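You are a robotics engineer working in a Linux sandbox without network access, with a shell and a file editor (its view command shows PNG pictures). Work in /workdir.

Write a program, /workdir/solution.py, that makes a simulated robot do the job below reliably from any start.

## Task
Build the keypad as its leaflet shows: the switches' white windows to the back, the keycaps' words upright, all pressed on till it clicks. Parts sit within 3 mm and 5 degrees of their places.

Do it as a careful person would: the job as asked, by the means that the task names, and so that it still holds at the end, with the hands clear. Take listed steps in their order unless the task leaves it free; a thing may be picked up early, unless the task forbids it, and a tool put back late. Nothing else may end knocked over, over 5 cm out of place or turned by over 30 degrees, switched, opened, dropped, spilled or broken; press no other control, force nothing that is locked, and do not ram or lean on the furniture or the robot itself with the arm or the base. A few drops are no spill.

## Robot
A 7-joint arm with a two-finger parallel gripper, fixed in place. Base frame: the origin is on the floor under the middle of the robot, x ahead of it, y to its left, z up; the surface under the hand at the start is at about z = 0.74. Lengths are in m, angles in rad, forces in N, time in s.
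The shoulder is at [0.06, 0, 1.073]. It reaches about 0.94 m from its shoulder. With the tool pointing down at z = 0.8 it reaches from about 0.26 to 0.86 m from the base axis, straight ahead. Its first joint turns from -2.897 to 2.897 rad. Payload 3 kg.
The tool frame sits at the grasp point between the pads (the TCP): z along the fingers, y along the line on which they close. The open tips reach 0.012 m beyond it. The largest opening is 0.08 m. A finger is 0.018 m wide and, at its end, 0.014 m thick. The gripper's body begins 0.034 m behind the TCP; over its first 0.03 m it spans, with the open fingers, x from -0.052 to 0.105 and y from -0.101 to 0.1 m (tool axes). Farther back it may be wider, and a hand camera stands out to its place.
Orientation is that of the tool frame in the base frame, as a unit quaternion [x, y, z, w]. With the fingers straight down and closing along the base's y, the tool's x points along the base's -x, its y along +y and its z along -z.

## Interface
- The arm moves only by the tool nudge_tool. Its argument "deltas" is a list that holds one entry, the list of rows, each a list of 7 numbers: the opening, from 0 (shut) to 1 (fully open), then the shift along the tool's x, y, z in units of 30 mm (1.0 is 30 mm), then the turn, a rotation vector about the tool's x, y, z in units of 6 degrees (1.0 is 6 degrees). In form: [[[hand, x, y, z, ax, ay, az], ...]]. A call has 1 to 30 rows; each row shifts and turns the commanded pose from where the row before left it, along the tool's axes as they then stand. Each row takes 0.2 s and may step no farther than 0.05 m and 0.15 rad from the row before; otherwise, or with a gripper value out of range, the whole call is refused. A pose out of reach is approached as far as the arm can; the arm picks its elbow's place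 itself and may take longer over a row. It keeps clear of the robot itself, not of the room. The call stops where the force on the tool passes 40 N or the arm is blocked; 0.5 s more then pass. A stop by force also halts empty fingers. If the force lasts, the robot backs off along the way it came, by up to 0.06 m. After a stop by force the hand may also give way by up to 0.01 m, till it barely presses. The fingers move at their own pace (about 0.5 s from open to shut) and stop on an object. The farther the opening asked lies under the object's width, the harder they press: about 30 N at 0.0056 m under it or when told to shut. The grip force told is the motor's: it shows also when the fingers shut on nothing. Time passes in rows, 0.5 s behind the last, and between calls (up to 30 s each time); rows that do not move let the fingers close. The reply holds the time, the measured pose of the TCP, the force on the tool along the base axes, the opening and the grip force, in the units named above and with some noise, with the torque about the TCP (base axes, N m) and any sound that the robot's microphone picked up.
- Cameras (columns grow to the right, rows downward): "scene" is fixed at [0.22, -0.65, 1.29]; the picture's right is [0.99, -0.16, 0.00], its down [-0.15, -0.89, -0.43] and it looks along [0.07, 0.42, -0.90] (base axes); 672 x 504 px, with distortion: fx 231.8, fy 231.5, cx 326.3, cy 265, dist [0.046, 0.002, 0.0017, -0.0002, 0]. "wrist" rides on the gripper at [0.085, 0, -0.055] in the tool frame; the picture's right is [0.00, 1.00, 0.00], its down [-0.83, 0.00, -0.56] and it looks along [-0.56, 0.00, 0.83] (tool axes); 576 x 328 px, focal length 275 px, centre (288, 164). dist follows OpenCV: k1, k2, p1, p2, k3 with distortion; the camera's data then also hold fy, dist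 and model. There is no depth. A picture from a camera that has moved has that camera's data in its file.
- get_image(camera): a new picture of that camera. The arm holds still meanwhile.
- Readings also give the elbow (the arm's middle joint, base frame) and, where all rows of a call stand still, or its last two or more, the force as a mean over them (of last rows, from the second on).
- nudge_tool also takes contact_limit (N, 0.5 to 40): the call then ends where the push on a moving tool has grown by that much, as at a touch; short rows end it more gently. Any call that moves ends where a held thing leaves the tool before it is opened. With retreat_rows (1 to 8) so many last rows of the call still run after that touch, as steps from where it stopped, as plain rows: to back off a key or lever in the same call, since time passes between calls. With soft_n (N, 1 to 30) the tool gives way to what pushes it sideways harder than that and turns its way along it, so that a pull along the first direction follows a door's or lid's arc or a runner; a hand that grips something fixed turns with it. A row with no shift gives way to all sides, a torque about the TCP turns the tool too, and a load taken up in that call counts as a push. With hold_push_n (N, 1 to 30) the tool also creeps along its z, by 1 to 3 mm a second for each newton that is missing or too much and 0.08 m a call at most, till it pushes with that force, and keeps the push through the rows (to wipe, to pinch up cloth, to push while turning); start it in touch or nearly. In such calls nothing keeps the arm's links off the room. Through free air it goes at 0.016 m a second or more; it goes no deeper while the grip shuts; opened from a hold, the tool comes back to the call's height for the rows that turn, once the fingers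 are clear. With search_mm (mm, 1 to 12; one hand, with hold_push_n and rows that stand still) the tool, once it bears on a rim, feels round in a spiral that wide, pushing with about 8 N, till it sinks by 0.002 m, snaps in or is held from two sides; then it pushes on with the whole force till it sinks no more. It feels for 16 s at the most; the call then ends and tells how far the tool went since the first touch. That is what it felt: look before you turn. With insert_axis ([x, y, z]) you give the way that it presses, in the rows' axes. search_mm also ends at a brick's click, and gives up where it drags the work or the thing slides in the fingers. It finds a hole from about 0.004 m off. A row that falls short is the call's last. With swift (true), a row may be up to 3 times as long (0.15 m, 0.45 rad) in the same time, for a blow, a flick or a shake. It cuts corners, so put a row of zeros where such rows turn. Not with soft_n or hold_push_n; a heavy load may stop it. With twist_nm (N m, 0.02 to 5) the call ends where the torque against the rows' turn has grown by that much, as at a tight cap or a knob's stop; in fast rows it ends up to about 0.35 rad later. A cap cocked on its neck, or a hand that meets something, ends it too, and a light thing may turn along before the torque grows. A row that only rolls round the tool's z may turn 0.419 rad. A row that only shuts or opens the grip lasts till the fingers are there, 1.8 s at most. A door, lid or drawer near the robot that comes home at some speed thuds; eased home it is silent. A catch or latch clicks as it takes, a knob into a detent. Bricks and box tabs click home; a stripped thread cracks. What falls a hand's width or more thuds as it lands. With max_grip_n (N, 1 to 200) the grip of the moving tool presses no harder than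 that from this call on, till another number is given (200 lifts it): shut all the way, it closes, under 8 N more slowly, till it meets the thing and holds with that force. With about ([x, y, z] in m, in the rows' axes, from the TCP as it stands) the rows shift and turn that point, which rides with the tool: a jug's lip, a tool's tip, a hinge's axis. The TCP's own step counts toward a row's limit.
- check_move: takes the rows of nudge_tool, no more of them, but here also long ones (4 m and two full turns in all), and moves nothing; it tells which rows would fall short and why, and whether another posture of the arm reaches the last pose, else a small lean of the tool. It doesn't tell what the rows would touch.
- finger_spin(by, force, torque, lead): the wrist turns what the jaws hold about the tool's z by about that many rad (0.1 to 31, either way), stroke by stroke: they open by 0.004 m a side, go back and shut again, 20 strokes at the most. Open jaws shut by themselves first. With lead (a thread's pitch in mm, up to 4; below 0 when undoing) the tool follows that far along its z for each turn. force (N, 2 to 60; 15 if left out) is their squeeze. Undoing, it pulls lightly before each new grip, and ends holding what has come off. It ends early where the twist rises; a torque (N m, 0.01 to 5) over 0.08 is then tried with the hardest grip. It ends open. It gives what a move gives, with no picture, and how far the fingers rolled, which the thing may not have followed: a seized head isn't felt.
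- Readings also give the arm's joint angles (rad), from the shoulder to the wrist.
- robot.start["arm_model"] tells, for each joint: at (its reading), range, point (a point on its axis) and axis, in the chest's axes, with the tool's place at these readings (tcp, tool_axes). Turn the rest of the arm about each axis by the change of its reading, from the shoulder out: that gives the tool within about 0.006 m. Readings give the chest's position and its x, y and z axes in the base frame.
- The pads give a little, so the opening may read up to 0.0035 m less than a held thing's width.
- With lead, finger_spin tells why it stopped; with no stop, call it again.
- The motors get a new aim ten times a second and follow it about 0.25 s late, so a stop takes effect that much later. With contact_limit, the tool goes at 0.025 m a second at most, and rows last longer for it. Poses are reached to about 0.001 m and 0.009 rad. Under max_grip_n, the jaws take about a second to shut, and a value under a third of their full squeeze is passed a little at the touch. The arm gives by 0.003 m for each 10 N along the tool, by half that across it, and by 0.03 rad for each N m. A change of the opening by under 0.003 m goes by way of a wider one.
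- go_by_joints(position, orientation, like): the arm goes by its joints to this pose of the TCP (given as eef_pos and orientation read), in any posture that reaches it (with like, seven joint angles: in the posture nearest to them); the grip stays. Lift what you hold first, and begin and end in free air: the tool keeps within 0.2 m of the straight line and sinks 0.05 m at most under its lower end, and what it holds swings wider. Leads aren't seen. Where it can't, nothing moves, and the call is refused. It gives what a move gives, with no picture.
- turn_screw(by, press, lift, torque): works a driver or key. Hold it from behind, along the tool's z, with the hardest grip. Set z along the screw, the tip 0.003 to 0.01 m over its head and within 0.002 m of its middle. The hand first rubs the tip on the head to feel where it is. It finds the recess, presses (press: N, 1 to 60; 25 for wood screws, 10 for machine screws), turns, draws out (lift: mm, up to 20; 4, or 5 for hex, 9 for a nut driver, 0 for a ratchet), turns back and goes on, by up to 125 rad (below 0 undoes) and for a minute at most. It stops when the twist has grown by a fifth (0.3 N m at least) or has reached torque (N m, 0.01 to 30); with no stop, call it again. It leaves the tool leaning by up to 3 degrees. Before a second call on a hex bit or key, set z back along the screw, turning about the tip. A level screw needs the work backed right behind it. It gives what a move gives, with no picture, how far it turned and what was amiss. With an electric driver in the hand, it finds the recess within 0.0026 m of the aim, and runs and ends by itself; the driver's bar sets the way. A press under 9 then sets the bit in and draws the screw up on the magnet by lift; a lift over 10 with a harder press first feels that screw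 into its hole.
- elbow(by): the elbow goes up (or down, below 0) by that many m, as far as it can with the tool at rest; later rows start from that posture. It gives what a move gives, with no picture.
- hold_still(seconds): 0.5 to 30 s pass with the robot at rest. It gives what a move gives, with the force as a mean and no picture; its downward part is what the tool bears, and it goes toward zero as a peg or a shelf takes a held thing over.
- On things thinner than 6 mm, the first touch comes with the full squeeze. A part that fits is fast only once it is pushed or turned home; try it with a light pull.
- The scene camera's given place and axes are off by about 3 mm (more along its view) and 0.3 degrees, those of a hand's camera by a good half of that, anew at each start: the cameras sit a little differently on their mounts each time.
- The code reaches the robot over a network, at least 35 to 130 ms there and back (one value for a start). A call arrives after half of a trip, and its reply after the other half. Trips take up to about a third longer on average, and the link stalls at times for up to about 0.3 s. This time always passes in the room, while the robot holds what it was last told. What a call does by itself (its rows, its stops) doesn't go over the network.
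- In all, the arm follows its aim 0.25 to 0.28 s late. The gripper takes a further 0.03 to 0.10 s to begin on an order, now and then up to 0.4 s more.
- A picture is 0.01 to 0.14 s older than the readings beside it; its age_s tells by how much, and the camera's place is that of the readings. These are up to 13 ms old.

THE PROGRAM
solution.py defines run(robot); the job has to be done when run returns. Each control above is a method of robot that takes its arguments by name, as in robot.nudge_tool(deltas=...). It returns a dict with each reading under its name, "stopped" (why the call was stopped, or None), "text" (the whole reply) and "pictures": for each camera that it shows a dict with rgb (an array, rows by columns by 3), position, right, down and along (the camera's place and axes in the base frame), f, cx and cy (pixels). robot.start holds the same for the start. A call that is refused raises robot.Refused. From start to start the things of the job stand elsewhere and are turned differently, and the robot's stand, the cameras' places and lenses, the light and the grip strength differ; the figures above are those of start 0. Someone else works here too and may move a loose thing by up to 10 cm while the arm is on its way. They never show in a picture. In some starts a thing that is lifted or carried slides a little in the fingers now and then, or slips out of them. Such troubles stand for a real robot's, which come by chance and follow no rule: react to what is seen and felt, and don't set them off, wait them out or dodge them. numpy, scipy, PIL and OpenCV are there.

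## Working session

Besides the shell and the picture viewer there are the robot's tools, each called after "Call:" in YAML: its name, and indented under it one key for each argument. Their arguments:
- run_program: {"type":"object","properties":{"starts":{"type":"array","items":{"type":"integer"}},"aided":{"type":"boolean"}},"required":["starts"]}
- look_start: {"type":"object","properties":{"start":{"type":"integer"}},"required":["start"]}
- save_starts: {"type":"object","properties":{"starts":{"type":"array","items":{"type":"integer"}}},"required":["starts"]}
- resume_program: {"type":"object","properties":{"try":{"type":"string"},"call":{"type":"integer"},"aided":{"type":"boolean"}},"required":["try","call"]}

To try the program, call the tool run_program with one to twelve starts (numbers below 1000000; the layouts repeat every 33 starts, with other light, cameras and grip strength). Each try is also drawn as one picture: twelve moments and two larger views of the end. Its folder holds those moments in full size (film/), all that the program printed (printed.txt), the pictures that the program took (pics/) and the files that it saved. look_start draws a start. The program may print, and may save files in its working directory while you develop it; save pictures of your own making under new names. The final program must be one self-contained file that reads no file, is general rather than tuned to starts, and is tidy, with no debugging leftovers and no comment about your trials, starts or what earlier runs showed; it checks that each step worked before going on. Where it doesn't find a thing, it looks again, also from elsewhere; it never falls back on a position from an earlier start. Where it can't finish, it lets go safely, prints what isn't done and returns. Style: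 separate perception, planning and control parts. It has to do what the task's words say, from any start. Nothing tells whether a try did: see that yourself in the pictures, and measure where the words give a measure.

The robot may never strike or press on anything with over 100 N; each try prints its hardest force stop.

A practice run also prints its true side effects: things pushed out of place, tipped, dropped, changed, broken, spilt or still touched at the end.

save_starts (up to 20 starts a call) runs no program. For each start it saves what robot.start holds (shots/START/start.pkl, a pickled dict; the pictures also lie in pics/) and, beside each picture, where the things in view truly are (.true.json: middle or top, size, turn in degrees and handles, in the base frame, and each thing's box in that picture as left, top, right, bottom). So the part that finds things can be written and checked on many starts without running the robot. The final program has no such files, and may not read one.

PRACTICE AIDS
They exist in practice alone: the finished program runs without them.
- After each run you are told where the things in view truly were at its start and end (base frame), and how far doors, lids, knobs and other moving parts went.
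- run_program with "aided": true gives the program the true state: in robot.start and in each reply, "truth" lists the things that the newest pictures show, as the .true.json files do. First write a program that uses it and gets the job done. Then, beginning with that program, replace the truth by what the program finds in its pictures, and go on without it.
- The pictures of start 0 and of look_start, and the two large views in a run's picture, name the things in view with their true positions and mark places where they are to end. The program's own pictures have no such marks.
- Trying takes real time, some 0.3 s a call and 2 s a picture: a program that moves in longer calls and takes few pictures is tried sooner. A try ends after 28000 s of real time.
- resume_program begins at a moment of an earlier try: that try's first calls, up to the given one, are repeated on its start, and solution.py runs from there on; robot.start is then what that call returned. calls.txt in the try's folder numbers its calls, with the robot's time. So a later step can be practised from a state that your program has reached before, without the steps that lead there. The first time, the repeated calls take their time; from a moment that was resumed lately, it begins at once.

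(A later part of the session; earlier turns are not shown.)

Call:
run_program:
  starts: [112,113,114,115,116,117,118,119,120,121,122,124]

```text
start 112: the program ran to its end; ended at 2407 s after 1230 calls; force stops 0; side effects: none; picture: runs/095_start112/film.png
truly, at the start (base frame, m): keypad board middle [0.753, -0.159, 0.768], turned 116.0 degrees; switch plate middle [0.759, -0.204, 0.754], turned -90.0 degrees; key switch middle [0.681, -0.359, 0.755], turned 96.0 degrees; red keycap middle [0.747, -0.39, 0.745], turned 117.0 degrees; key switch middle [0.502, -0.096, 0.749], turned 105.0 degrees; green keycap middle [0.618, -0.399, 0.751], turned -33.0 degrees; key switch middle [0.442, -0.112, 0.749], turned 160.0 degrees; yellow keycap middle [0.45, -0.26, 0.745], turned -162.0 degrees; key switch middle [0.671, -0.083, 0.748], turned 33.0 degrees; blue keycap middle [0.528, -0.444, 0.75], turned -154.0 degrees; key switch middle [0.715, -0.031, 0.755], turned -93.0 degrees; white keycap middle [0.478, -0.159, 0.745], turned 89.0 degrees; key switch middle [0.647, 0.101, 0.749], turned 57.0 degrees; purple keycap middle [0.352, -0.366, 0.745], turned -172.0 degrees; key switch middle [0.599, 0.152, 0.749], turned 14.0 degrees; orange keycap middle [0.401, -0.227, 0.745], turned 110.0 degrees
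truly, at the end (base frame, m): keypad board middle [0.564, -0.204, 0.769], turned -92.0 degrees; switch plate middle [0.563, -0.204, 0.764], turned -92.0 degrees; red keycap middle [0.549, -0.149, 0.779], turned -92.0 degrees; green keycap middle [0.549, -0.171, 0.779], turned -91.0 degrees; yellow keycap middle [0.548, -0.193, 0.779], turned -92.0 degrees; blue keycap middle [0.547, -0.215, 0.779], turned -92.0 degrees; white keycap middle [0.581, -0.162, 0.779], turned -92.0 degrees; purple keycap middle [0.58, -0.184, 0.779], turned -92.0 degrees; orange keycap middle [0.579, -0.206, 0.779], turned -92.0 degrees; knurled knob middle [0.546, -0.249, 0.779], turned 163.0 degrees; knurled knob middle [0.578, -0.251, 0.779], turned -137.0 degrees; keypad base middle [0.563, -0.204, 0.756], turned -92.0 degrees; plate rest middle [0.715, -0.205, 0.747], turned -90.0 degrees; keycap board middle [0.623, -0.388, 0.743], turned -97.0 degrees; switch rack middle [0.654, -0.005, 0.746], turned -90.0 degrees; keypad leaflet middle [0.924, -0.205, 0.873], turned -90.0 degrees
Trouble: the arm was stopped on its way.
Trouble: the arm was stopped on its way.
Trouble: the green keycap is no longer as it was seen.
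The keypad is built.

start 113: the program ran to its end; ended at 1950 s after 1043 calls; force stops 0; side effects: none; picture: runs/095_start113/film.png
truly, at the start (base frame, m): keypad board middle [0.582, 0.504, 0.765], turned 83.0 degrees; switch plate middle [0.61, 0.534, 0.754], turned -45.0 degrees; key switch middle [0.511, 0.581, 0.749], turned 20.0 degrees; red keycap middle [0.839, 0.391, 0.745], turned 77.0 degrees; key switch middle [0.234, 0.552, 0.749], turned 111.0 degrees; green keycap middle [0.368, 0.312, 0.745], turned -26.0 degrees; key switch middle [0.68, 0.419, 0.749], turned 13.0 degrees; yellow keycap middle [0.741, 0.373, 0.745], turned 177.0 degrees; key switch middle [0.38, 0.495, 0.755], turned 84.0 degrees; blue keycap middle [0.392, 0.267, 0.745], turned -3.0 degrees; key switch middle [0.443, 0.664, 0.755], turned 108.0 degrees; white keycap middle [0.641, 0.274, 0.751], turned 89.0 degrees; key switch middle [0.509, 0.685, 0.749], turned -91.0 degrees; purple keycap middle [0.35, 0.378, 0.745], turned -13.0 degrees; key switch middle [0.303, 0.445, 0.749], turned -69.0 degrees; orange keycap middle [0.476, 0.197, 0.745], turned 31.0 degrees
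truly, at the end (base frame, m): keypad board middle [0.471, 0.394, 0.769], turned -46.0 degrees; switch plate middle [0.471, 0.394, 0.764], turned -46.0 degrees; red keycap middle [0.422, 0.421, 0.779], turned -46.0 degrees; green keycap middle [0.437, 0.405, 0.779], turned -46.0 degrees; yellow keycap middle [0.452, 0.39, 0.779], turned -46.0 degrees; blue keycap middle [0.468, 0.374, 0.779], turned -46.0 degrees; white keycap middle [0.453, 0.436, 0.779], turned -46.0 degrees; purple keycap middle [0.468, 0.42, 0.779], turned -46.0 degrees; orange keycap middle [0.483, 0.404, 0.779], turned -46.0 degrees; knurled knob middle [0.492, 0.35, 0.779], turned -106.0 degrees; knurled knob middle [0.515, 0.372, 0.779], turned -46.0 degrees; keypad base middle [0.471, 0.394, 0.756], turned -46.0 degrees; plate rest middle [0.58, 0.502, 0.747], turned -45.0 degrees; switch rack middle [0.392, 0.576, 0.746], turned -45.0 degrees; keycap board middle [0.647, 0.286, 0.743], turned -45.0 degrees; keypad leaflet middle [0.727, 0.65, 0.873], turned -45.0 degrees
Trouble: not seen in place: white keycap.
Trouble: not seen in place: white keycap.
Not done: the last check

start 114: the program ran to its end; ended at 1954 s after 995 calls; force stops 1, the hardest at 40 N; side effects: none; picture: runs/095_start114/film.png
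truly, at the start (base frame, m): keypad board middle [0.722, -0.184, 0.767], turned 179.0 degrees; switch plate middle [0.766, -0.22, 0.756], turned -83.0 degrees; key switch middle [0.441, -0.094, 0.749], turned 31.0 degrees; red keycap middle [0.724, -0.38, 0.745], turned 145.0 degrees; key switch middle [0.763, 0.009, 0.755], turned 100.0 degrees; green keycap middle [0.801, -0.458, 0.745], turned 61.0 degrees; key switch middle [0.791, -0.098, 0.749], turned 42.0 degrees; yellow keycap middle [0.482, -0.37, 0.745], turned -28.0 degrees; key switch middle [0.495, -0.058, 0.749], turned -78.0 degrees; blue keycap middle [0.775, -0.41, 0.745], turned -119.0 degrees; key switch middle [0.379, -0.066, 0.749], turned -148.0 degrees; white keycap middle [0.601, -0.312, 0.745], turned 3.0 degrees; key switch middle [0.577, 0.041, 0.755], turned -58.0 degrees; purple keycap middle [0.64, -0.461, 0.751], turned -63.0 degrees; key switch middle [0.78, -0.364, 0.749], turned -123.0 degrees; orange keycap middle [0.446, -0.251, 0.745], turned 107.0 degrees
truly, at the end (base frame, m): keypad board middle [0.562, -0.205, 0.769], turned -91.0 degrees; switch plate middle [0.562, -0.205, 0.764], turned -91.0 degrees; red keycap middle [0.547, -0.15, 0.779], turned -91.0 degrees; green keycap middle [0.546, -0.172, 0.779], turned -93.0 degrees; yellow keycap middle [0.546, -0.194, 0.779], turned -91.0 degrees; blue keycap middle [0.545, -0.216, 0.779], turned -91.0 degrees; white keycap middle [0.578, -0.162, 0.779], turned -91.0 degrees; purple keycap middle [0.578, -0.184, 0.779], turned -91.0 degrees; orange keycap middle [0.578, -0.206, 0.779], turned -91.0 degrees; knurled knob middle [0.577, -0.251, 0.779], turned 43.0 degrees; knurled knob middle [0.545, -0.251, 0.779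], turned 12.0 degrees; keypad base middle [0.562, -0.205, 0.756], turned -91.0 degrees; plate rest middle [0.729, -0.225, 0.747], turned -85.0 degrees; keycap board middle [0.61, -0.405, 0.743], turned -90.0 degrees; switch rack middle [0.672, 0.001, 0.746], turned -93.0 degrees; keypad leaflet middle [0.924, -0.205, 0.873], turned -90.0 degrees
The keypad is built.

start 115: the program ran to its end; ended at 2115 s after 1129 calls; force stops 0; side effects: none; picture: runs/095_start115/film.png
truly, at the start (base frame, m): keypad board middle [0.762, 0.03, 0.753], turned 103.0 degrees; switch plate middle [0.747, -0.207, 0.754], turned -80.0 degrees; key switch middle [0.453, 0.046, 0.749], turned -51.0 degrees; red keycap middle [0.48, -0.48, 0.745], turned -148.0 degrees; key switch middle [0.407, -0.222, 0.749], turned -51.0 degrees; green keycap middle [0.746, -0.454, 0.745], turned -124.0 degrees; key switch middle [0.643, -0.098, 0.748], turned 177.0 degrees; yellow keycap middle [0.44, -0.273, 0.745], turned -165.0 degrees; key switch middle [0.72, -0.109, 0.748], turned 11.0 degrees; blue keycap middle [0.786, -0.346, 0.745], turned 29.0 degrees; key switch middle [0.564, 0.07, 0.749], turned -43.0 degrees; white keycap middle [0.749, -0.391, 0.745], turned -80.0 degrees; key switch middle [0.401, -0.164, 0.749], turned 84.0 degrees; purple keycap middle [0.458, -0.372, 0.745], turned 109.0 degrees; key switch middle [0.658, 0.093, 0.749], turned -79.0 degrees; orange keycap middle [0.533, -0.321, 0.749], turned 113.0 degrees
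truly, at the end (base frame, m): keypad board middle [0.561, -0.205, 0.769], turned -91.0 degrees; switch plate middle [0.561, -0.205, 0.764], turned -90.0 degrees; red keycap middle [0.545, -0.151, 0.779], turned -91.0 degrees; green keycap middle [0.545, -0.173, 0.779], turned -90.0 degrees; yellow keycap middle [0.545, -0.195, 0.779], turned -90.0 degrees; blue keycap middle [0.545, -0.217, 0.779], turned -91.0 degrees; white keycap middle [0.577, -0.162, 0.779], turned -90.0 degrees; purple keycap middle [0.577, -0.184, 0.779], turned -90.0 degrees; orange keycap middle [0.577, -0.206, 0.779], turned -90.0 degrees; knurled knob middle [0.544, -0.251, 0.779], turned -87.0 degrees; knurled knob middle [0.576, -0.251, 0.779], turned 50.0 degrees; keypad base middle [0.561, -0.205, 0.756], turned -91.0 degrees; plate rest middle [0.704, -0.215, 0.747], turned -80.0 degrees; switch rack middle [0.635, -0.02, 0.746], turned -90.0 degrees; keycap board middle [0.61, -0.405, 0.743], turned -90.0 degrees; keypad leaflet middle [0.924, -0.205, 0.873], turned -90.0 degrees
Trouble: the arm was stopped on its way.
The keypad is built.

start 116: the program ran to its end; ended at 4394 s after 2382 calls; force stops 0; side effects: none; picture: runs/095_start116/film.png
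truly, at the start (base frame, m): keypad board middle [0.754, -0.058, 0.765], turned 13.0 degrees; switch plate middle [0.81, -0.126, 0.754], turned -103.0 degrees; key switch middle [0.744, 0.197, 0.749], turned 60.0 degrees; red keycap middle [0.81, -0.298, 0.745], turned -145.0 degrees; key switch middle [0.753, 0.071, 0.755], turned 53.0 degrees; green keycap middle [0.504, -0.196, 0.745], turned 82.0 degrees; key switch middle [0.458, -0.202, 0.749], turned -130.0 degrees; yellow keycap middle [0.769, -0.37, 0.745], turned -41.0 degrees; key switch middle [0.525, -0.101, 0.749], turned 167.0 degrees; blue keycap middle [0.748, -0.317, 0.75], turned -80.0 degrees; key switch middle [0.535, 0.123, 0.749], turned -2.0 degrees; white keycap middle [0.634, -0.216, 0.745], turned 67.0 degrees; key switch middle [0.658, 0.153, 0.755], turned -68.0 degrees; purple keycap middle [0.518, -0.278, 0.745], turned -11.0 degrees; key switch middle [0.628, 0.209, 0.749], turned 16.0 degrees; orange keycap middle [0.444, -0.063, 0.745], turned -36.0 degrees
truly, at the end (base frame, m): red keycap middle [0.81, -0.298, 0.745], turned -145.0 degrees; green keycap middle [0.504, -0.196, 0.745], turned 82.0 degrees; yellow keycap middle [0.423, -0.252, 0.745], turned 165.0 degrees; knurled knob middle [0.812, -0.338, 0.748], turned -172.0 degrees; knurled knob middle [0.823, -0.245, 0.748], turned -92.0 degrees; keycap board middle [0.66, -0.305, 0.743], turned -90.0 degrees; keypad base middle [0.621, -0.105, 0.756], turned -92.0 degrees; copper heat sink middle [0.6, -0.434, 0.756], turned -90.0 degrees; copper heat sink middle [0.672, -0.434, 0.756], turned -90.0 degrees; computer module middle [0.6, -0.496, 0.757], turned -90.0 degrees; plate rest middle [0.767, -0.117, 0.747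], turned -103.0 degrees; computer module middle [0.672, -0.496, 0.757], turned -90.0 degrees; copper heat sink middle [0.744, -0.434, 0.756], turned -90.0 degrees; module board middle [0.708, -0.466, 0.748], turned -90.0 degrees; computer module middle [0.744, -0.496, 0.757], turned -90.0 degrees; copper heat sink middle [0.816, -0.434, 0.756], turned -90.0 degrees
Trouble: the arm was stopped on its way.
Trouble: the fingers do not hold the yellow keycap as they should.
Trouble: the yellow keycap does not come to lie right.
Trouble: the arm was stopped on its way.
Trouble: the arm was stopped on its way.
Trouble: the yellow keycap does not come to lie right.
Trouble: the yellow keycap does not come to lie right.
Trouble: the arm was stopped on its way.
Trouble: the arm was stopped on its way.
Trouble: the yellow keycap is no longer as it was seen.
Not done: yellow keycap, green keycap, red keycap, front knob, back knob

start 117: the program ran to its end; ended at 2153 s after 1175 calls; force stops 1, the hardest at 40 N; side effects: none; picture: runs/095_start117/film.png
truly, at the start (base frame, m): keypad board middle [0.652, 0.479, 0.765], turned -56.0 degrees; switch plate middle [0.716, 0.498, 0.754], turned -45.0 degrees; key switch middle [0.644, 0.604, 0.749], turned -127.0 degrees; red keycap middle [0.717, 0.23, 0.751], turned 69.0 degrees; key switch middle [0.449, 0.437, 0.755], turned 70.0 degrees; green keycap middle [0.737, 0.274, 0.751], turned -102.0 degrees; key switch middle [0.543, 0.23, 0.749], turned 114.0 degrees; yellow keycap middle [0.728, 0.361, 0.75], turned -40.0 degrees; key switch middle [0.511, 0.308, 0.749], turned 56.0 degrees; blue keycap middle [0.806, 0.422, 0.745], turned -3.0 degrees; key switch middle [0.423, 0.304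, 0.749], turned -177.0 degrees; white keycap middle [0.679, 0.118, 0.745], turned 102.0 degrees; key switch middle [0.33, 0.504, 0.749], turned 40.0 degrees; purple keycap middle [0.594, 0.224, 0.745], turned 107.0 degrees; key switch middle [0.648, 0.269, 0.755], turned -1.0 degrees; orange keycap middle [0.761, 0.345, 0.751], turned -52.0 degrees
truly, at the end (base frame, m): switch plate middle [0.576, 0.359, 0.764], turned -46.0 degrees; red keycap middle [0.527, 0.388, 0.779], turned -47.0 degrees; green keycap middle [0.543, 0.372, 0.779], turned -46.0 degrees; yellow keycap middle [0.558, 0.356, 0.779], turned -46.0 degrees; blue keycap middle [0.573, 0.34, 0.779], turned -47.0 degrees; white keycap middle [0.558, 0.402, 0.779], turned -46.0 degrees; purple keycap middle [0.573, 0.386, 0.779], turned -46.0 degrees; orange keycap middle [0.589, 0.37, 0.779], turned -46.0 degrees; knurled knob middle [0.597, 0.315, 0.779], turned 178.0 degrees; knurled knob middle [0.62, 0.337, 0.779], turned -166.0 degrees; keypad base middle [0.576, 0.359, 0.756], turned -46.0 degrees; plate rest middle [0.673, 0.457, 0.747], turned -45.0 degrees; switch rack middle [0.49, 0.536, 0.746], turned -46.0 degrees; keycap board middle [0.749, 0.267, 0.743], turned -44.0 degrees; keypad leaflet middle [0.841, 0.589, 0.873], turned -46.0 degrees
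Trouble: the yellow keycap does not come to lie right.
The keypad is built.

start 118: the program ran to its end; ended at 1690 s after 802 calls; force stops 0; side effects: none; picture: runs/095_start118/film.png
truly, at the start (base frame, m): keypad board middle [0.699, 0.142, 0.765], turned -50.0 degrees; switch plate middle [0.759, 0.096, 0.754], turned -90.0 degrees; key switch middle [0.417, 0.228, 0.749], turned 7.0 degrees; red keycap middle [0.489, 0.029, 0.745], turned 58.0 degrees; key switch middle [0.392, 0.126, 0.749], turned -148.0 degrees; green keycap middle [0.813, -0.055, 0.745], turned 166.0 degrees; key switch middle [0.478, 0.282, 0.748], turned -68.0 degrees; yellow keycap middle [0.547, -0.162, 0.751], turned -180.0 degrees; key switch middle [0.65, 0.377, 0.749], turned 71.0 degrees; blue keycap middle [0.772, -0.061, 0.745], turned 106.0 degrees; key switch middle [0.443, 0.103, 0.749], turned -82.0 degrees; white keycap middle [0.875, -0.05, 0.745], turned -96.0 degrees; key switch middle [0.48, 0.142, 0.749], turned 126.0 degrees; purple keycap middle [0.594, -0.012, 0.745], turned -2.0 degrees; key switch middle [0.481, 0.331, 0.749], turned -67.0 degrees; orange keycap middle [0.743, -0.015, 0.745], turned -110.0 degrees
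truly, at the end (base frame, m): keypad board middle [0.56, 0.096, 0.769], turned -90.0 degrees; switch plate middle [0.559, 0.095, 0.764], turned -90.0 degrees; red keycap middle [0.489, 0.029, 0.745], turned 58.0 degrees; green keycap middle [0.813, -0.055, 0.745], turned 166.0 degrees; yellow keycap middle [0.547, -0.162, 0.751], turned -180.0 degrees; blue keycap middle [0.772, -0.061, 0.745], turned 106.0 degrees; white keycap middle [0.875, -0.05, 0.745], turned -96.0 degrees; orange keycap middle [0.575, 0.094, 0.779], turned -90.0 degrees; knurled knob middle [0.823, -0.153, 0.748], turned -151.0 degrees; knurled knob middle [0.479, -0.201, 0.748], turned 12.0 degrees; copper heat sink middle [0.766, -0.234, 0.756], turned -90.0 degrees; copper heat sink middle [0.694, -0.234, 0.756], turned -90.0 degrees; computer module middle [0.766, -0.296, 0.757], turned -90.0 degrees; plate rest middle [0.696, 0.092, 0.747], turned -90.0 degrees; keypad leaflet middle [0.905, 0.197, 0.873], turned -89.0 degrees; keycap board middle [0.61, -0.105, 0.743], turned -90.0 degrees
Trouble: the fingers cannot get at the white keycap.
Trouble: the fingers cannot get at the white keycap.
Trouble: the fingers cannot get at the white keycap.
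Trouble: the fingers cannot get at the white keycap.
Trouble: the fingers cannot get at the white keycap.
Trouble: the fingers cannot get at the white keycap.
Trouble: the fingers cannot get at the white keycap.
Trouble: the fingers cannot get at the white keycap.
Trouble: the fingers cannot get at the white keycap.
Trouble: the fingers cannot get at the white keycap.
Not done: white keycap, blue keycap, yellow keycap, green keycap, red keycap, front knob, back knob

start 119: the program ran to its end; ended at 3015 s after 1652 calls; force stops 0; side effects: none; picture: runs/095_start119/film.png
truly, at the start (base frame, m): keypad board middle [0.704, -0.195, 0.765], turned 23.0 degrees; switch plate middle [0.762, -0.145, 0.754], turned -93.0 degrees; key switch middle [0.601, 0.131, 0.749], turned 14.0 degrees; red keycap middle [0.452, -0.201, 0.745], turned 136.0 degrees; key switch middle [0.615, -0.062, 0.748], turned -163.0 degrees; green keycap middle [0.752, -0.368, 0.745], turned 26.0 degrees; key switch middle [0.481, -0.072, 0.749], turned 64.0 degrees; yellow keycap middle [0.566, -0.357, 0.751], turned 111.0 degrees; blue keycap middle [0.644, -0.359, 0.751], turned 64.0 degrees; key switch middle [0.751, -0.308, 0.749], turned -119.0 degrees; white keycap middle [0.778, -0.412, 0.745], turned -120.0 degrees; key switch middle [0.758, -0.026, 0.749], turned -174.0 degrees; purple keycap middle [0.706, -0.411, 0.745], turned -123.0 degrees; key switch middle [0.574, 0.212, 0.749], turned -132.0 degrees; orange keycap middle [0.398, -0.363, 0.745], turned -22.0 degrees; knurled knob middle [0.423, -0.152, 0.748], turned -18.0 degrees
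truly, at the end (base frame, m): keypad board middle [0.562, -0.156, 0.769], turned -91.0 degrees; switch plate middle [0.562, -0.156, 0.764], turned -91.0 degrees; red keycap middle [0.547, -0.102, 0.779], turned -91.0 degrees; green keycap middle [0.546, -0.124, 0.779], turned -91.0 degrees; yellow keycap middle [0.546, -0.146, 0.779], turned -91.0 degrees; blue keycap middle [0.546, -0.168, 0.779], turned -91.0 degrees; white keycap middle [0.579, -0.113, 0.779], turned -91.0 degrees; purple keycap middle [0.578, -0.135, 0.779], turned -91.0 degrees; orange keycap middle [0.578, -0.157, 0.779], turned -91.0 degrees; knurled knob middle [0.546, -0.202, 0.779], turned 164.0 degrees; knurled knob middle [0.578, -0.202, 0.779], turned -143.0 degrees; keypad base middle [0.562, -0.156, 0.756], turned -91.0 degrees; plate rest middle [0.719, -0.144, 0.747], turned -93.0 degrees; switch rack middle [0.635, 0.03, 0.746], turned -90.0 degrees; keycap board middle [0.609, -0.354, 0.743], turned -90.0 degrees; keypad leaflet middle [0.924, -0.155, 0.873], turned -90.0 degrees
Trouble: the fingers met something beside the board.
Trouble: the yellow keycap does not come to lie right.
Trouble: the arm was stopped on its way.
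Trouble: the arm was stopped on its way.
The keypad is built.

start 120: the program ran to its end; ended at 2604 s after 1397 calls; force stops 1, the hardest at 40 N; side effects: none; picture: runs/095_start120/film.png
truly, at the start (base frame, m): keypad board middle [0.456, 0.601, 0.751], turned 45.0 degrees; switch plate middle [0.752, 0.463, 0.754], turned -45.0 degrees; key switch middle [0.596, 0.184, 0.749], turned -115.0 degrees; red keycap middle [0.823, 0.249, 0.751], turned 40.0 degrees; key switch middle [0.595, 0.456, 0.749], turned 102.0 degrees; green keycap middle [0.796, 0.321, 0.751], turned 121.0 degrees; key switch middle [0.398, 0.449, 0.755], turned 170.0 degrees; yellow keycap middle [0.5, 0.243, 0.745], turned 15.0 degrees; key switch middle [0.564, 0.266, 0.749], turned 133.0 degrees; blue keycap middle [0.798, 0.136, 0.751], turned 56.0 degrees; key switch middle [0.536, 0.588, 0.755], turned 2.0 degrees; white keycap middle [0.769, 0.293, 0.751], turned 126.0 degrees; key switch middle [0.556, 0.516, 0.755], turned -90.0 degrees; purple keycap middle [0.886, 0.294, 0.745], turned -16.0 degrees; key switch middle [0.721, 0.278, 0.749], turned -12.0 degrees; orange keycap middle [0.835, 0.349, 0.745], turned 27.0 degrees
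truly, at the end (base frame, m): keypad board middle [0.613, 0.327, 0.769], turned -48.0 degrees; switch plate middle [0.613, 0.327, 0.764], turned -48.0 degrees; red keycap middle [0.565, 0.356, 0.779], turned -48.0 degrees; green keycap middle [0.58, 0.34, 0.779], turned -48.0 degrees; yellow keycap middle [0.594, 0.323, 0.779], turned -48.0 degrees; blue keycap middle [0.609, 0.307, 0.779], turned -48.0 degrees; white keycap middle [0.596, 0.369, 0.779], turned -48.0 degrees; purple keycap middle [0.611, 0.353, 0.779], turned -48.0 degrees; orange keycap middle [0.626, 0.336, 0.779], turned -48.0 degrees; knurled knob middle [0.632, 0.282, 0.779], turned 174.0 degrees; knurled knob middle [0.656, 0.303, 0.779], turned -16.0 degrees; keypad base middle [0.613, 0.327, 0.756], turned -48.0 degrees; plate rest middle [0.707, 0.419, 0.747], turned -46.0 degrees; switch rack middle [0.503, 0.482, 0.746], turned -46.0 degrees; keycap board middle [0.788, 0.216, 0.743], turned -45.0 degrees; keypad leaflet middle [0.863, 0.57, 0.873], turned -47.0 degrees
Trouble: the green keycap does not come to lie right.
The keypad is built.

start 121: the program did not end by itself; ended at 742 s after 389 calls; force stops 0; side effects: none; picture: runs/095_start121/film.png
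truly, at the start (base frame, m): keypad board middle [0.464, -0.017, 0.752], turned -58.0 degrees; switch plate middle [0.759, -0.204, 0.754], turned -90.0 degrees; key switch middle [0.764, -0.084, 0.749], turned 121.0 degrees; red keycap middle [0.652, -0.327, 0.75], turned -59.0 degrees; key switch middle [0.786, 0.015, 0.749], turned 91.0 degrees; green keycap middle [0.621, -0.37, 0.751], turned -116.0 degrees; key switch middle [0.598, 0.018, 0.755], turned -57.0 degrees; yellow keycap middle [0.727, -0.35, 0.745], turned -72.0 degrees; key switch middle [0.739, -0.004, 0.755], turned -119.0 degrees; blue keycap middle [0.764, -0.41, 0.745], turned 110.0 degrees; key switch middle [0.663, -0.096, 0.749], turned 76.0 degrees; white keycap middle [0.713, -0.448, 0.745], turned -22.0 degrees; key switch middle [0.55, 0.09, 0.749], turned -136.0 degrees; purple keycap middle [0.482, -0.374, 0.745], turned 18.0 degrees; key switch middle [0.666, 0.03, 0.755], turned -179.0 degrees; orange keycap middle [0.604, -0.313, 0.745], turned 25.0 degrees
truly, at the end (base frame, m): keypad board middle [0.56, -0.205, 0.769], turned -90.0 degrees; switch plate middle [0.56, -0.205, 0.764], turned -90.0 degrees; key switch middle [0.764, -0.084, 0.749], turned 121.0 degrees; red keycap middle [0.652, -0.327, 0.75], turned -59.0 degrees; key switch middle [0.366, -0.401, 0.749], turned -74.0 degrees; green keycap middle [0.621, -0.37, 0.751], turned -116.0 degrees; yellow keycap middle [0.727, -0.35, 0.745], turned -72.0 degrees; blue keycap middle [0.764, -0.41, 0.745], turned 110.0 degrees; white keycap middle [0.713, -0.448, 0.745], turned -22.0 degrees; purple keycap middle [0.482, -0.374, 0.745], turned 18.0 degrees; orange keycap middle [0.604, -0.313, 0.745], turned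 25.0 degrees; knurled knob middle [0.463, -0.29, 0.748], turned -157.0 degrees; knurled knob middle [0.545, -0.405, 0.754], turned -173.0 degrees; copper heat sink middle [0.55, -0.534, 0.756], turned -90.0 degrees; keycap board middle [0.61, -0.405, 0.743], turned -90.0 degrees; keypad base middle [0.56, -0.205, 0.756], turned -90.0 degrees
Trouble: the arm was stopped on its way.

start 122: the program ran to its end; ended at 2462 s after 1340 calls; force stops 0; side effects: none; picture: runs/095_start122/film.png
truly, at the start (base frame, m): keypad board middle [0.431, 0.068, 0.753], turned -18.0 degrees; switch plate middle [0.732, -0.1, 0.754], turned -89.0 degrees; key switch middle [0.688, 0.163, 0.749], turned -104.0 degrees; red keycap middle [0.426, -0.061, 0.745], turned 62.0 degrees; key switch middle [0.459, 0.205, 0.749], turned 67.0 degrees; green keycap middle [0.799, -0.299, 0.745], turned 15.0 degrees; key switch middle [0.395, -0.124, 0.749], turned 30.0 degrees; yellow keycap middle [0.447, -0.144, 0.745], turned -166.0 degrees; key switch middle [0.548, 0.037, 0.755], turned -133.0 degrees; blue keycap middle [0.738, -0.318, 0.745], turned -40.0 degrees; key switch middle [0.643, 0.182, 0.749], turned 64.0 degrees; white keycap middle [0.566, -0.224, 0.751], turned -179.0 degrees; key switch middle [0.62, 0.071, 0.754], turned -134.0 degrees; purple keycap middle [0.511, -0.284, 0.749], turned -91.0 degrees; key switch middle [0.775, 0.101, 0.749], turned -163.0 degrees; orange keycap middle [0.483, -0.064, 0.745], turned 129.0 degrees
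truly, at the end (base frame, m): keypad board middle [0.563, -0.105, 0.769], turned -91.0 degrees; switch plate middle [0.562, -0.104, 0.764], turned -91.0 degrees; red keycap middle [0.548, -0.05, 0.779], turned -92.0 degrees; green keycap middle [0.547, -0.072, 0.779], turned -90.0 degrees; yellow keycap middle [0.547, -0.094, 0.779], turned -92.0 degrees; blue keycap middle [0.546, -0.116, 0.779], turned -92.0 degrees; white keycap middle [0.58, -0.062, 0.779], turned -92.0 degrees; purple keycap middle [0.579, -0.084, 0.779], turned -91.0 degrees; orange keycap middle [0.578, -0.106, 0.779], turned -91.0 degrees; knurled knob middle [0.546, -0.15, 0.779], turned 149.0 degrees; knurled knob middle [0.578, -0.151, 0.779], turned 173.0 degrees; keypad base middle [0.562, -0.104, 0.756], turned -91.0 degrees; plate rest middle [0.688, -0.102, 0.747], turned -89.0 degrees; switch rack middle [0.609, 0.064, 0.746], turned -86.0 degrees; keycap board middle [0.6, -0.296, 0.743], turned -93.0 degrees; keypad leaflet middle [0.924, -0.105, 0.873], turned -90.0 degrees
Trouble: the yellow keycap does not come to lie right.
The keypad is built.

start 124: the program ran to its end; ended at 4740 s after 2449 calls; force stops 0; side effects: none; picture: runs/095_start124/film.png
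truly, at the start (base frame, m): keypad board middle [0.707, -0.074, 0.765], turned 49.0 degrees; switch plate middle [0.759, -0.054, 0.754], turned -90.0 degrees; key switch middle [0.669, 0.217, 0.749], turned 99.0 degrees; red keycap middle [0.352, -0.246, 0.745], turned 3.0 degrees; key switch middle [0.637, 0.051, 0.749], turned 7.0 degrees; green keycap middle [0.656, -0.209, 0.751], turned 153.0 degrees; key switch middle [0.575, 0.146, 0.754], turned -172.0 degrees; yellow keycap middle [0.777, 0.104, 0.745], turned -169.0 degrees; key switch middle [0.482, 0.066, 0.749], turned 97.0 degrees; blue keycap middle [0.454, -0.196, 0.745], turned -175.0 degrees; key switch middle [0.484, -0.087, 0.749], turned 45.0 degrees; white keycap middle [0.423, -0.001, 0.745], turned 91.0 degrees; key switch middle [0.471, 0.009, 0.749], turned -130.0 degrees; purple keycap middle [0.399, -0.091, 0.745], turned -154.0 degrees; key switch middle [0.653, 0.267, 0.749], turned 143.0 degrees; orange keycap middle [0.747, -0.265, 0.745], turned 80.0 degrees
truly, at the end (base frame, m): keypad board middle [0.586, -0.058, 0.769], turned -103.0 degrees; switch plate middle [0.585, -0.059, 0.764], turned -103.0 degrees; red keycap middle [0.581, -0.002, 0.779], turned -103.0 degrees; green keycap middle [0.577, -0.024, 0.779], turned -103.0 degrees; yellow keycap middle [0.572, -0.045, 0.779], turned -102.0 degrees; blue keycap middle [0.567, -0.067, 0.779], turned -103.0 degrees; white keycap middle [0.61, -0.02, 0.779], turned -103.0 degrees; purple keycap middle [0.605, -0.042, 0.779], turned -103.0 degrees; orange keycap middle [0.6, -0.063, 0.779], turned -103.0 degrees; knurled knob middle [0.591, -0.107, 0.779], turned -137.0 degrees; knurled knob middle [0.56, -0.1, 0.779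], turned 31.0 degrees; keypad base middle [0.585, -0.059, 0.756], turned -103.0 degrees; plate rest middle [0.709, -0.058, 0.747], turned -93.0 degrees; keycap board middle [0.598, -0.253, 0.743], turned -85.0 degrees; switch rack middle [0.635, 0.13, 0.746], turned -90.0 degrees; keypad leaflet middle [0.91, -0.063, 0.873], turned -89.0 degrees
Trouble: the fingers met something beside the board.
Trouble: the fingers do not hold the plate as they should.
Trouble: the arm was stopped on its way.
Trouble: the fingers do not hold the blue keycap as they should.
Trouble: the yellow keycap does not come to lie right.
Trouble: the green keycap does not come to lie right.
Trouble: the green keycap does not come to lie right.
Trouble: the green keycap does not come to lie right.
The keypad is built.
```

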